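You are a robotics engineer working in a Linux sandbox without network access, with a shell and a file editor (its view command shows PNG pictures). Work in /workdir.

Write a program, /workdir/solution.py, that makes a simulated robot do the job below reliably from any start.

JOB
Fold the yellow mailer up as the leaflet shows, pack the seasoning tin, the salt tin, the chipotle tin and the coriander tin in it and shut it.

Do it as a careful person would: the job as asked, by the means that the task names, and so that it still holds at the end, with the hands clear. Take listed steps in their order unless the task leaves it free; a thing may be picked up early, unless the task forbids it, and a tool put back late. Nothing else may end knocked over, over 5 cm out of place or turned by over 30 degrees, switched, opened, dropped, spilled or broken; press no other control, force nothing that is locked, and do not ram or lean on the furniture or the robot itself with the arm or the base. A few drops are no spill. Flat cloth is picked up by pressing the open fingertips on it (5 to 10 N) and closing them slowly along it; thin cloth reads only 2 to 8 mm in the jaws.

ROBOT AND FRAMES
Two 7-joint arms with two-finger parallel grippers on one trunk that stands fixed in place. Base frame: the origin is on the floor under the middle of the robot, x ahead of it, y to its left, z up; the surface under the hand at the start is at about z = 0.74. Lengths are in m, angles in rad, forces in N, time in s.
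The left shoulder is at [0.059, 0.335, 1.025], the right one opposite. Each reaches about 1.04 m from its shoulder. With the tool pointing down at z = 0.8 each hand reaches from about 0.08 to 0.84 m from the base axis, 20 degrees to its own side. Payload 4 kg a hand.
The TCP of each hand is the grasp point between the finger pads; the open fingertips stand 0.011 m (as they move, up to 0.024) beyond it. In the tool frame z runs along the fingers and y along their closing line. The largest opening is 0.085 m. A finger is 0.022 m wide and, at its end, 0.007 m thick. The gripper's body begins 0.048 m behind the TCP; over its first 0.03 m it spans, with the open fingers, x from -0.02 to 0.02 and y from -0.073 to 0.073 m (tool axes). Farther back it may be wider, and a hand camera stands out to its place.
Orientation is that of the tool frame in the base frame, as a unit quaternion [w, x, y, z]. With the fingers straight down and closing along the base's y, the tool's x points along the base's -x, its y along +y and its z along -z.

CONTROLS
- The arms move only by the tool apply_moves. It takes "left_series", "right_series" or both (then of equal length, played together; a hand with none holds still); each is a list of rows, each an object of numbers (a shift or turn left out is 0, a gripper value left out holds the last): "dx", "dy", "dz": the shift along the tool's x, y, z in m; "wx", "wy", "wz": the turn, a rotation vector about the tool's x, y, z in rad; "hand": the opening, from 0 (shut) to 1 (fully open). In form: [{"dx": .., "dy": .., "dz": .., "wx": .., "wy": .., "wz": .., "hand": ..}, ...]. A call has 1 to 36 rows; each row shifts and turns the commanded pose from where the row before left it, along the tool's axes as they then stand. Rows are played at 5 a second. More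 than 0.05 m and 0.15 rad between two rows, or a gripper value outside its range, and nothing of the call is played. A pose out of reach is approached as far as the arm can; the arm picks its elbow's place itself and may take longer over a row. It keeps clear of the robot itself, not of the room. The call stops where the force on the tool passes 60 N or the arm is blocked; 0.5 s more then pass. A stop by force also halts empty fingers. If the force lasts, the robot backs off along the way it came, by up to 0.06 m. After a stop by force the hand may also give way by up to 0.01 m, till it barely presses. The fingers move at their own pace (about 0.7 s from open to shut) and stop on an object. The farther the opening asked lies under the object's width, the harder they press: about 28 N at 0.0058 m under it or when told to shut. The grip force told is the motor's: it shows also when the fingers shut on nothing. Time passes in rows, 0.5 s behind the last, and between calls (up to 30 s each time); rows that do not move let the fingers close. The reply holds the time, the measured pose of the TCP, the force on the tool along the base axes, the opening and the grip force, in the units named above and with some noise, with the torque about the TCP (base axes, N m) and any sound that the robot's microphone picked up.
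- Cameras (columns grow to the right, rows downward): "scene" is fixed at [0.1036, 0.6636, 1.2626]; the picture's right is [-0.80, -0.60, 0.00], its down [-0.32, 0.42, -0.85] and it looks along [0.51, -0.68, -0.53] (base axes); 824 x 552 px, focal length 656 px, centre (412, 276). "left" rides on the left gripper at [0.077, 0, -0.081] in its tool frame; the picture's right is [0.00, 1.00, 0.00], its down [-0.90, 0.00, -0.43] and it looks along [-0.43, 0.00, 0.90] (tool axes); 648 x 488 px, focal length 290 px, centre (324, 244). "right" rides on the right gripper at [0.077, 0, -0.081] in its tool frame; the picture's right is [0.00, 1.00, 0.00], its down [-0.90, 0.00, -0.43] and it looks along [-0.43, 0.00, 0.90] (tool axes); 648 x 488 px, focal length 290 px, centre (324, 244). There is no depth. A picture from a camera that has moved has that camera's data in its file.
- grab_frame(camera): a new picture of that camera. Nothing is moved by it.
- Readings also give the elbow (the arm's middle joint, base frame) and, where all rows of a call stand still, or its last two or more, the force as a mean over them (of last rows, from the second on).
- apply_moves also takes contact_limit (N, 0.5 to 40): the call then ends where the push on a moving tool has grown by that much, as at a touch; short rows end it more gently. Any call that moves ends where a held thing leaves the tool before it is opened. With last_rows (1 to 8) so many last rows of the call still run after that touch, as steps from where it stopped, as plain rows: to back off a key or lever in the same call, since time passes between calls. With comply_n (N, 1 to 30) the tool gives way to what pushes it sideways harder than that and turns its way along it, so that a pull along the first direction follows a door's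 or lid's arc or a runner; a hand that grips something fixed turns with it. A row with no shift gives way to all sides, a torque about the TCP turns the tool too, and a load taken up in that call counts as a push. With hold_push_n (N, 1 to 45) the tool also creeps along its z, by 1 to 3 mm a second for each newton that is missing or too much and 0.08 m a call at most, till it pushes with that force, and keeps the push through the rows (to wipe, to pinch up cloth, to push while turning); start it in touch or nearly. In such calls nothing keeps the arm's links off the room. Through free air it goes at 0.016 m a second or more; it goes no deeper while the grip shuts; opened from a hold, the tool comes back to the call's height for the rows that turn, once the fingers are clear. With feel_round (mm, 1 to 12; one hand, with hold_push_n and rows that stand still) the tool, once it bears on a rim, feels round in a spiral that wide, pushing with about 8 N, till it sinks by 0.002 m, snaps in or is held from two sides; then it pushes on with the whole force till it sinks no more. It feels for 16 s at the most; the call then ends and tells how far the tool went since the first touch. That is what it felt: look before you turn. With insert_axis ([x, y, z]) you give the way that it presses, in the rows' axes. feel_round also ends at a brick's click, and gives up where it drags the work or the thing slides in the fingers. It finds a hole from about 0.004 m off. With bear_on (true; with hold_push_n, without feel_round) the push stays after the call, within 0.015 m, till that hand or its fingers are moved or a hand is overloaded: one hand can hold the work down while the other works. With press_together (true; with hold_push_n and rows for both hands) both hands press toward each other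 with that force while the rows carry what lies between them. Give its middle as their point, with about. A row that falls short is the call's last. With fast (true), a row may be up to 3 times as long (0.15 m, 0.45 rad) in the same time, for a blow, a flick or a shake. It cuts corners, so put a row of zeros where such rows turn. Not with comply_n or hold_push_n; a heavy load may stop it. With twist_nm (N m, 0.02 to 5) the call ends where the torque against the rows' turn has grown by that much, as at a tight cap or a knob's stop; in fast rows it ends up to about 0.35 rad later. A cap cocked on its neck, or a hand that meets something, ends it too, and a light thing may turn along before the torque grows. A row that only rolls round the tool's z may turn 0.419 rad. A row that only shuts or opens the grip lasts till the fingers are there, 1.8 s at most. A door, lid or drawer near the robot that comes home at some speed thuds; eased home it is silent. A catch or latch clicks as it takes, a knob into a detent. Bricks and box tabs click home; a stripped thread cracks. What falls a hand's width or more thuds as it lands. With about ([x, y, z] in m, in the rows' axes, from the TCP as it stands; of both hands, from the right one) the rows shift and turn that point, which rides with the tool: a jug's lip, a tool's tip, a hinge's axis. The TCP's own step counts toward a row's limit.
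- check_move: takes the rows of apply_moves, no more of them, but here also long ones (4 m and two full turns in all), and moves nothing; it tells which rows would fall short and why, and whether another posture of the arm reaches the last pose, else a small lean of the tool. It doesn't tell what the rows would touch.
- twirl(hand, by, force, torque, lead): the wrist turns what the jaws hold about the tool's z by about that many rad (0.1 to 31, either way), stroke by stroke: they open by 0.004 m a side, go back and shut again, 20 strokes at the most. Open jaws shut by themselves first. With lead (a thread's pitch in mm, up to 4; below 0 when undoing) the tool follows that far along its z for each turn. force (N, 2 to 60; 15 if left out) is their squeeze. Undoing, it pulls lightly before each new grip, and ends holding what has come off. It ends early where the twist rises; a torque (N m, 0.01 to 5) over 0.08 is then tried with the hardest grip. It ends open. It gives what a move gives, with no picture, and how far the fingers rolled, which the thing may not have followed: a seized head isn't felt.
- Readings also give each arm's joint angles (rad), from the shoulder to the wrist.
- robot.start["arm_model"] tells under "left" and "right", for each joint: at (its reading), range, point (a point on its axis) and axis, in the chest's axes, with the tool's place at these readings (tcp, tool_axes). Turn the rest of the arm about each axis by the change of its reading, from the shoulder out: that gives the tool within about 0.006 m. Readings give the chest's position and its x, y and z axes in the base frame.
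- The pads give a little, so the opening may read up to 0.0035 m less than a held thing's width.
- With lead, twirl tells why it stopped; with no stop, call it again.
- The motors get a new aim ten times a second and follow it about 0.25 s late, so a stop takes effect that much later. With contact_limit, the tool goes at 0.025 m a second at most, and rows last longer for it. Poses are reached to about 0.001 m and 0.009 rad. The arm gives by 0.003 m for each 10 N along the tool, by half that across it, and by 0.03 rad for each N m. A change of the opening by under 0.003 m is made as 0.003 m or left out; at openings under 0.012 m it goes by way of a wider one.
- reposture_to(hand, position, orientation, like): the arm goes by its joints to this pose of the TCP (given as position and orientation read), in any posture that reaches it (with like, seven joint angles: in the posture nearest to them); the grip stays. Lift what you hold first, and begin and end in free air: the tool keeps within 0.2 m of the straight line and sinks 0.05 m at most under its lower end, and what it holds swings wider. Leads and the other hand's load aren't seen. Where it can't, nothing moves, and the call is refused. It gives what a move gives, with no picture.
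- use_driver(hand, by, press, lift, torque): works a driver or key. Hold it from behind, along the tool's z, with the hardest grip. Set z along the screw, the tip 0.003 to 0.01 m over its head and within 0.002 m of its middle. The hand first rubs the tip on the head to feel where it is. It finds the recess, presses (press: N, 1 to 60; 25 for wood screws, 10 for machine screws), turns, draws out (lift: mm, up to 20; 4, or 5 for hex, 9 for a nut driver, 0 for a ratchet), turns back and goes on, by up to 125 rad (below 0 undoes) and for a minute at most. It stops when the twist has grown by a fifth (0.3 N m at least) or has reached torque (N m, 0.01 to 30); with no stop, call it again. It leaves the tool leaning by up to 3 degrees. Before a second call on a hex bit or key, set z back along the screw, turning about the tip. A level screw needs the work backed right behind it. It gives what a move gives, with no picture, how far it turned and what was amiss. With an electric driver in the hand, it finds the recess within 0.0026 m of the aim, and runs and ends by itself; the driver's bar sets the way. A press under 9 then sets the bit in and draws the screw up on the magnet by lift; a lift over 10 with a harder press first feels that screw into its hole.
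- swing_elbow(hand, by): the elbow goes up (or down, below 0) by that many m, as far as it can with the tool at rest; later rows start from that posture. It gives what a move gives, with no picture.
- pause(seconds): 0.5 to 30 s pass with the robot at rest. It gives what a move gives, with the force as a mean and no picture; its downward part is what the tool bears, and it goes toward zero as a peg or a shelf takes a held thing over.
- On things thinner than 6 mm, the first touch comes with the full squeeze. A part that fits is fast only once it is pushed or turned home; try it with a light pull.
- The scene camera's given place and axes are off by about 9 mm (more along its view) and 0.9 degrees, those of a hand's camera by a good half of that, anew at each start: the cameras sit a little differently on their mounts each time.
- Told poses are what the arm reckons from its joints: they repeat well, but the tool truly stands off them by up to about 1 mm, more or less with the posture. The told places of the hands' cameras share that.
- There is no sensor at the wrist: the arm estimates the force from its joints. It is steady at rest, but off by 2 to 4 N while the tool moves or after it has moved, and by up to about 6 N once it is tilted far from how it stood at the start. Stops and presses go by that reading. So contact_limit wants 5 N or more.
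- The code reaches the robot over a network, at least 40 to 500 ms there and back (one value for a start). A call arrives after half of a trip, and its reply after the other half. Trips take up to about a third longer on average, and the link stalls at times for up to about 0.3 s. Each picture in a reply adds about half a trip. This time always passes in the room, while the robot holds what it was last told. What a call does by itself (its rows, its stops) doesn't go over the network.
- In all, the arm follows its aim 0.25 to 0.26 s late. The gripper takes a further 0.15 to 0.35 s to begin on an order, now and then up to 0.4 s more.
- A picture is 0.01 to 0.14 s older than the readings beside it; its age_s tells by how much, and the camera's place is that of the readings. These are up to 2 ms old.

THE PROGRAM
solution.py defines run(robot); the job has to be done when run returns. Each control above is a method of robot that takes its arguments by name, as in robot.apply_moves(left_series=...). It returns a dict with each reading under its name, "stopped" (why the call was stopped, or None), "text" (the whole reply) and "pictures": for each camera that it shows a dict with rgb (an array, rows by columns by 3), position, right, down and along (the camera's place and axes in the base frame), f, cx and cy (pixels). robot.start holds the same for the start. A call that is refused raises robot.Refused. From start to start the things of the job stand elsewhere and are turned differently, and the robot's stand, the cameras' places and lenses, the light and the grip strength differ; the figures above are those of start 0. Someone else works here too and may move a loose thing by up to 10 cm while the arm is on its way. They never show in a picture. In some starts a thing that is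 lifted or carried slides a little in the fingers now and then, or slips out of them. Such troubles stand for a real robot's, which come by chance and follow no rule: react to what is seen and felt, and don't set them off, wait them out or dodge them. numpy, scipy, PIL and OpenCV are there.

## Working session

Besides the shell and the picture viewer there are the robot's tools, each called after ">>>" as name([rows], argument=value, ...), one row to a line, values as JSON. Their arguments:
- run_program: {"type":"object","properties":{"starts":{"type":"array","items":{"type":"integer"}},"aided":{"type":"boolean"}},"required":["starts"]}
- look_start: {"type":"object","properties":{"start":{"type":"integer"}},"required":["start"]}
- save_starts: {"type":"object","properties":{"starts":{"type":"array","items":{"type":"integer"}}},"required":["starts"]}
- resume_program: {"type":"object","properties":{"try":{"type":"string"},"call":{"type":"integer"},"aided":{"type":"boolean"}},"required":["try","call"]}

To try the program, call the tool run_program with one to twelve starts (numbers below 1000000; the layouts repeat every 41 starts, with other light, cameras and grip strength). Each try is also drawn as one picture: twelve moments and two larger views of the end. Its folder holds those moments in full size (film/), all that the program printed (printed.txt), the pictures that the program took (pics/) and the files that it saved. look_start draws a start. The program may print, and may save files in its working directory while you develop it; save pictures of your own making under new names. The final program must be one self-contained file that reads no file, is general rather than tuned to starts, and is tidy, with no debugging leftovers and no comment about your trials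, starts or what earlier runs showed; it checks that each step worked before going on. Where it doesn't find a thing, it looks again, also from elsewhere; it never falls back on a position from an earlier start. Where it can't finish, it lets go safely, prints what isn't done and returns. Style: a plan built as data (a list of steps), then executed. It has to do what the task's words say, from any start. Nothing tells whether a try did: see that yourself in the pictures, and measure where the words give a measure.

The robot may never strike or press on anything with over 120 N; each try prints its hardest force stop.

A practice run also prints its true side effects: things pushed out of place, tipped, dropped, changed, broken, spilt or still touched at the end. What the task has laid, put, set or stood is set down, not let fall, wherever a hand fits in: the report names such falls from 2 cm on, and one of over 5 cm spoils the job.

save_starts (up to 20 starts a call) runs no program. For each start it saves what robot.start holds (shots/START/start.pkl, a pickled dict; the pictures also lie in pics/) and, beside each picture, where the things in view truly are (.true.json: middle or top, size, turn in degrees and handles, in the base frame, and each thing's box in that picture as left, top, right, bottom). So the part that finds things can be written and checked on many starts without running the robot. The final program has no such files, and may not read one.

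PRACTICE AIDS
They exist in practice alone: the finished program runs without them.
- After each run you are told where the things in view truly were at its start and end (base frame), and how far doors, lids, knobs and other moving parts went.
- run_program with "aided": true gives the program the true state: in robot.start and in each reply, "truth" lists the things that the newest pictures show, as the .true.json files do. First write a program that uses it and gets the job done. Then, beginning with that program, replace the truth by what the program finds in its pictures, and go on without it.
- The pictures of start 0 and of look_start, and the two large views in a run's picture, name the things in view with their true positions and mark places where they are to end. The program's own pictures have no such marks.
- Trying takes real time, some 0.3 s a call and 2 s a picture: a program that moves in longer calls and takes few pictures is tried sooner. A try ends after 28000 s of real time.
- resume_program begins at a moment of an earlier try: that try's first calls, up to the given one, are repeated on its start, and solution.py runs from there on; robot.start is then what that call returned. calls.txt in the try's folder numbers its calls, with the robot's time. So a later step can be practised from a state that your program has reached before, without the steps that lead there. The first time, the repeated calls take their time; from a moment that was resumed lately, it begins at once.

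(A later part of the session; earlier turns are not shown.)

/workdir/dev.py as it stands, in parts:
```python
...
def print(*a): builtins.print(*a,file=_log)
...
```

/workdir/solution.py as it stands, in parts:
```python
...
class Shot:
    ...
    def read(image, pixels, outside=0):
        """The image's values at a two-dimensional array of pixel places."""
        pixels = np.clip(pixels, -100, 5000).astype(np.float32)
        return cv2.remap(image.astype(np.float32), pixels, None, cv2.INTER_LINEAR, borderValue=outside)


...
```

View /tmp/low.png

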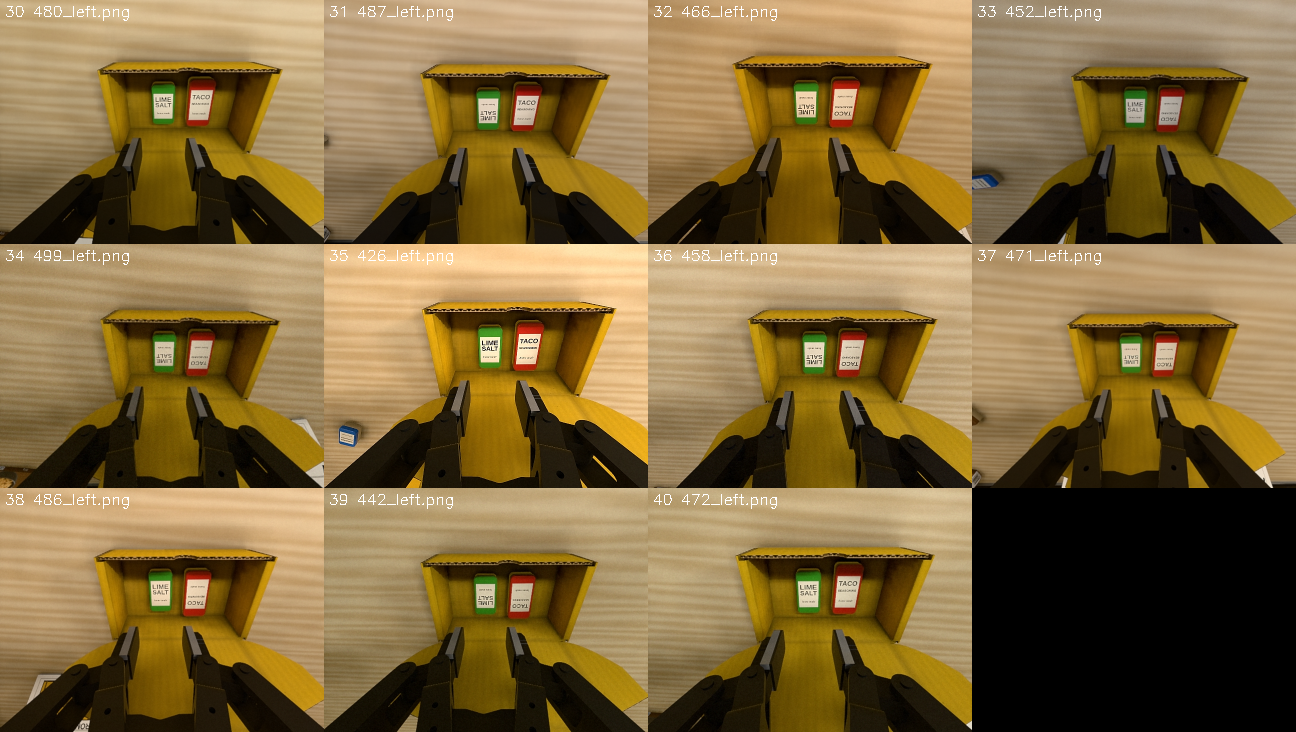

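```bash
cd /workdir && cat > /tmp/m3.py <<'E'
import cv2,numpy as np
rows={30:['446_left','448_left','466_left','468_left'],36:['027_left','030_left','050_left','052_left'],40:['066_right','076_right','090_right','099_right'],33:['115_right','129_left','149_right','163_left']}
out=[]
for s,fs in rows.items():
    r=[]
    for f in fs:
        im=cv2.resize(cv2.imread(f'runs/088_start{s}/pics/{f}.png'),(324,244)); cv2.putText(im,f'{s} {f}',(4,16),0,.5,(255,255,255),1); r.append(im)
    out.append(np.hstack(r))
cv2.imwrite('/tmp/re.png',np.vstack(out))
E
python /tmp/m3.py; grep -n "def set_down" -A22 solution.py; sed -n 60,80p runs/088_start40/calls.txt; grep -n "def pack" -A50 solution.py
```

```text
1064:def set_down(job, name, grasp, p):
1065-    """Lowers the tin until it stands, if it is still held, then lets go and lifts the hand."""
1066-    arms, side = job.arms, grasp.side
1067-    if holding(job, grasp):
1068-        arms.move({side: [shifted(p, z=14)]}, 25)
1069-    if holding(job, grasp):
1070-        arms.move({side: [shifted(p, z=-2)]}, 3, contact_limit=6)
1071-    else:
1072-        job.dropped.add(name)
1073-    del job.tins[name]
1074-    opened = arms.aim[side]._replace(gap=grasp.width + 6)
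1075-    arms.move({side: [opened] * 3})
1076-    arms.move({side: [shifted(opened, z=p.tip[2] + 100 - opened.tip[2])]}, 20)
1077-
1078-
1079-def turning_hub(job):
1080-    """Where the middle of the flat blank lies while it is turned."""
1081-    return vec(0, min(work_place(job, 280)[1] + HUB[1], job.table.back - BLANK_RADIUS - 15), 0)
1082-
1083-
1084-def distance_to_work(job):
1085-    """For each cell of the table, how far it is from where the mailer and the hands have yet to go."""
1086-    outlines = [rectangle(-255, 255, 0, 1100)]
60 77.1 s apply_moves
61 78.3 s apply_moves
62 79.6 s apply_moves
63 79.7 s grab_frame
64 85.1 s apply_moves
65 86.6 s apply_moves
66 87.4 s apply_moves
67 89.0 s apply_moves
68 89.7 s apply_moves
69 90.8 s apply_moves
70 92.5 s reposture_to
71 93.5 s apply_moves
72 95.2 s reposture_to
73 96.3 s apply_moves
74 96.4 s grab_frame
75 96.5 s grab_frame
76 97.9 s apply_moves
77 98.0 s grab_frame
78 98.1 s grab_frame
79 99.8 s apply_moves
80 99.9 s check_move
1531:def pack(job, name):
1532-    grasp = take(job, name, True)
1533-    if grasp is None:
1534-        put_aside(job, name)
1535-        grasp = take(job, name, True)
1536-        if grasp is None:
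1537-            raise Trouble(f"the {name} tin can't be taken by its sides")
1538-    side, column = grasp.side, min(LEFT, RIGHT, key=job.stacks.get)
1539-    goal, floor = vec(column * SLOT_X, SLOT_Y), BOARD + job.stacks[column] * TIN_HEIGHT
1540-    slot = Pose(vec(goal[0], goal[1] - PACKING_LEAN / 6, floor + grasp.pose.tip[2]),
1541-                rot_x(PACKING_LEAN) @ tool(side, 90), grasp.pose.gap)
1542-    beside = Pose(vec(side * CLEAR_OF_BOX, 0, 35), rot_x(PACKING_LEAN) @ tool(side, 80), slot.gap)
1543-    by_wall = slot._replace(tip=vec(side * 135, 0, OVER_WALL))
1544-    try:
1545-        job.go(side, [beside], 30)
1546-        job.look(sides=[-side])
1547-        if holding(job, grasp):
1548-            job.go(side, [by_wall, slot._replace(tip=vec(*slot.tip[:2], OVER_WALL))], 25)
1549-        set_down(job, name, grasp, job.in_world(slot))
1550-    except Trouble:
1551-        if name in job.tins and holding(job, grasp):
1552-            if abs(job.aim(side).tip[0]) < 135:
1553-                job.lift(side, OVER_WALL - job.aim(side).tip[2], 20)
1554-                job.go(side, [by_wall, beside], 25)
1555-            stand_aside(job, name, grasp)
1556-        raise
1557-    at = seen_in_box(job, job.shots([side])[0], name, floor + TIN_HEIGHT)
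1558-    if at is None or np.linalg.norm(at - goal) > 10:
1559-        return retrieve(job, name, side)
1560-    job.packed[name] = at
1561-    job.stacks[column] += 1
1562-    job.go(side, [job.aim(side)._replace(tip=vec(side * 160, -10, 140))])
1563-    job.rest(side)
1564-
1565-
1566-# ---------------------------------------------------------------- the lid
1567-
1568-FLAP_SET = 52
1569-
1570-
1571-def upright_lid(job):
1572-    return {name: job.angle(name) for name in ("back", "lid")}
1573-
1574-
1575-def bend_flap(job, top=110):
1576-    """Bends the tuck flap only so far that its spring, against the front wall, will keep the lid shut."""
1577-    def gripping(gap):
1578-        return Pose(spot(upright_lid(job), "lid", -62, 165), tool(LEFT, 0, 0, 75), gap)
1579-
1580-    def pushing(angle):
1581-        axes = tool(RIGHT, 85, -90, np.interp(angle, (0, 90), (-10, 8)))
```

View /tmp/re.png

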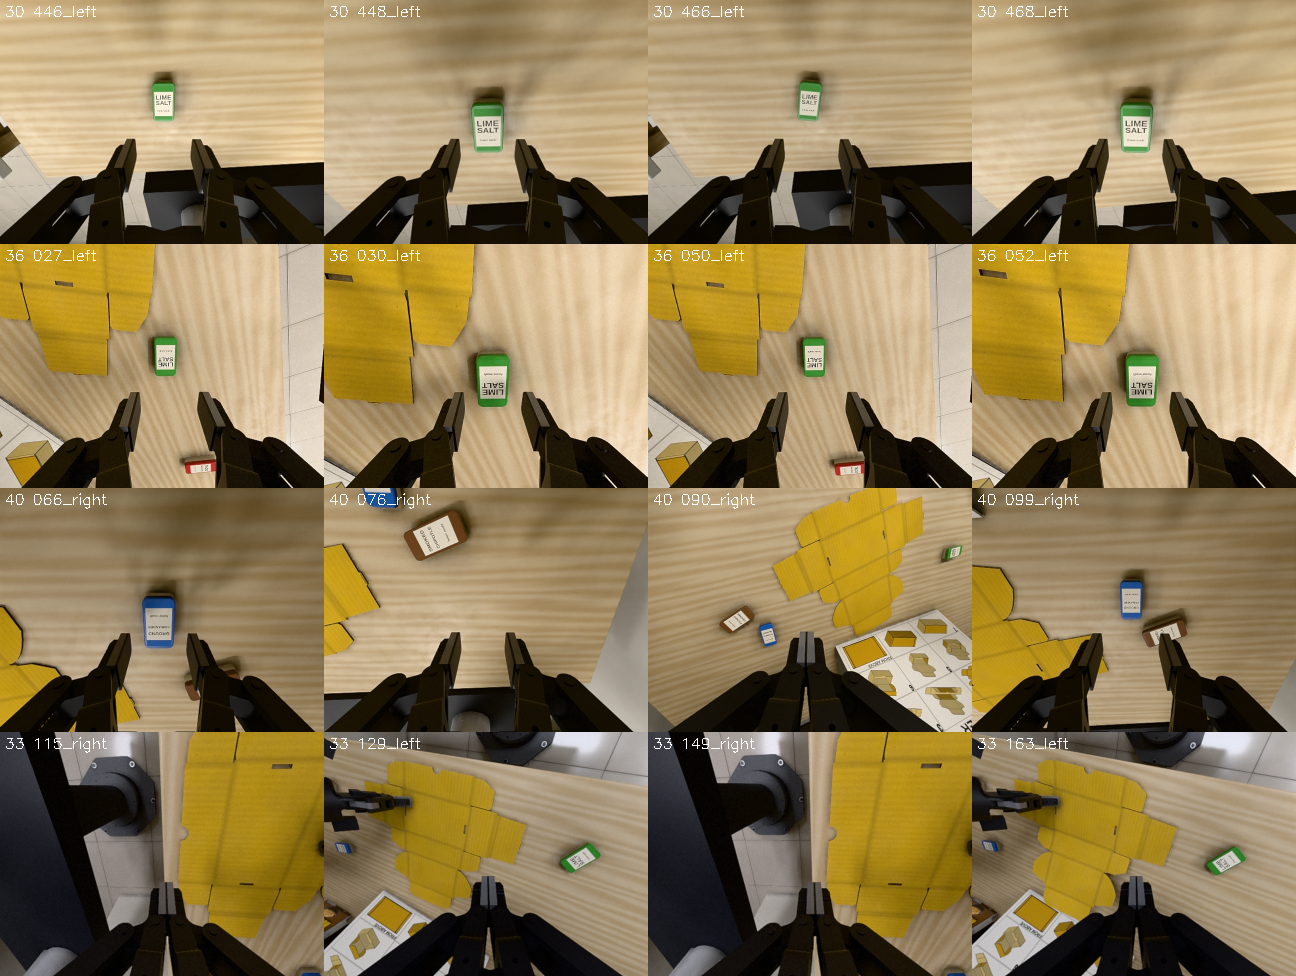

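```bash
cd /workdir && cmp solution.py runs/088_start40/solution.py && echo same; awk 'length>120' solution.py | wc -l; grep -n "print(" solution.py; grep -niE "trial|debug|todo|earlier run|start [0-9]|imwrite|pickle|truth" solution.py; python - <<'E'
import ast,re
s=open('solution.py').read(); t=ast.parse(s)
names=[n.name for n in ast.walk(t) if isinstance(n,(ast.FunctionDef,ast.ClassDef))]
for n in t.body:
    if isinstance(n,ast.Assign): names+=[x.id for tt in n.targets for x in ast.walk(tt) if isinstance(x,ast.Name)]
print('unused:',[n for n in names if len(re.findall(r'\b'+n+r'\b',s))<2])
E
```

```text
same
0
303:            print(f"The {NAME[side]} arm keeps its posture: {trouble}")
1737:        print(f"{name}: {trouble}")
1763:        print("Not done: " + "; ".join(step.name for step in undone))
1765:        print("The mailer is folded, packed and shut.")
unused: []
```

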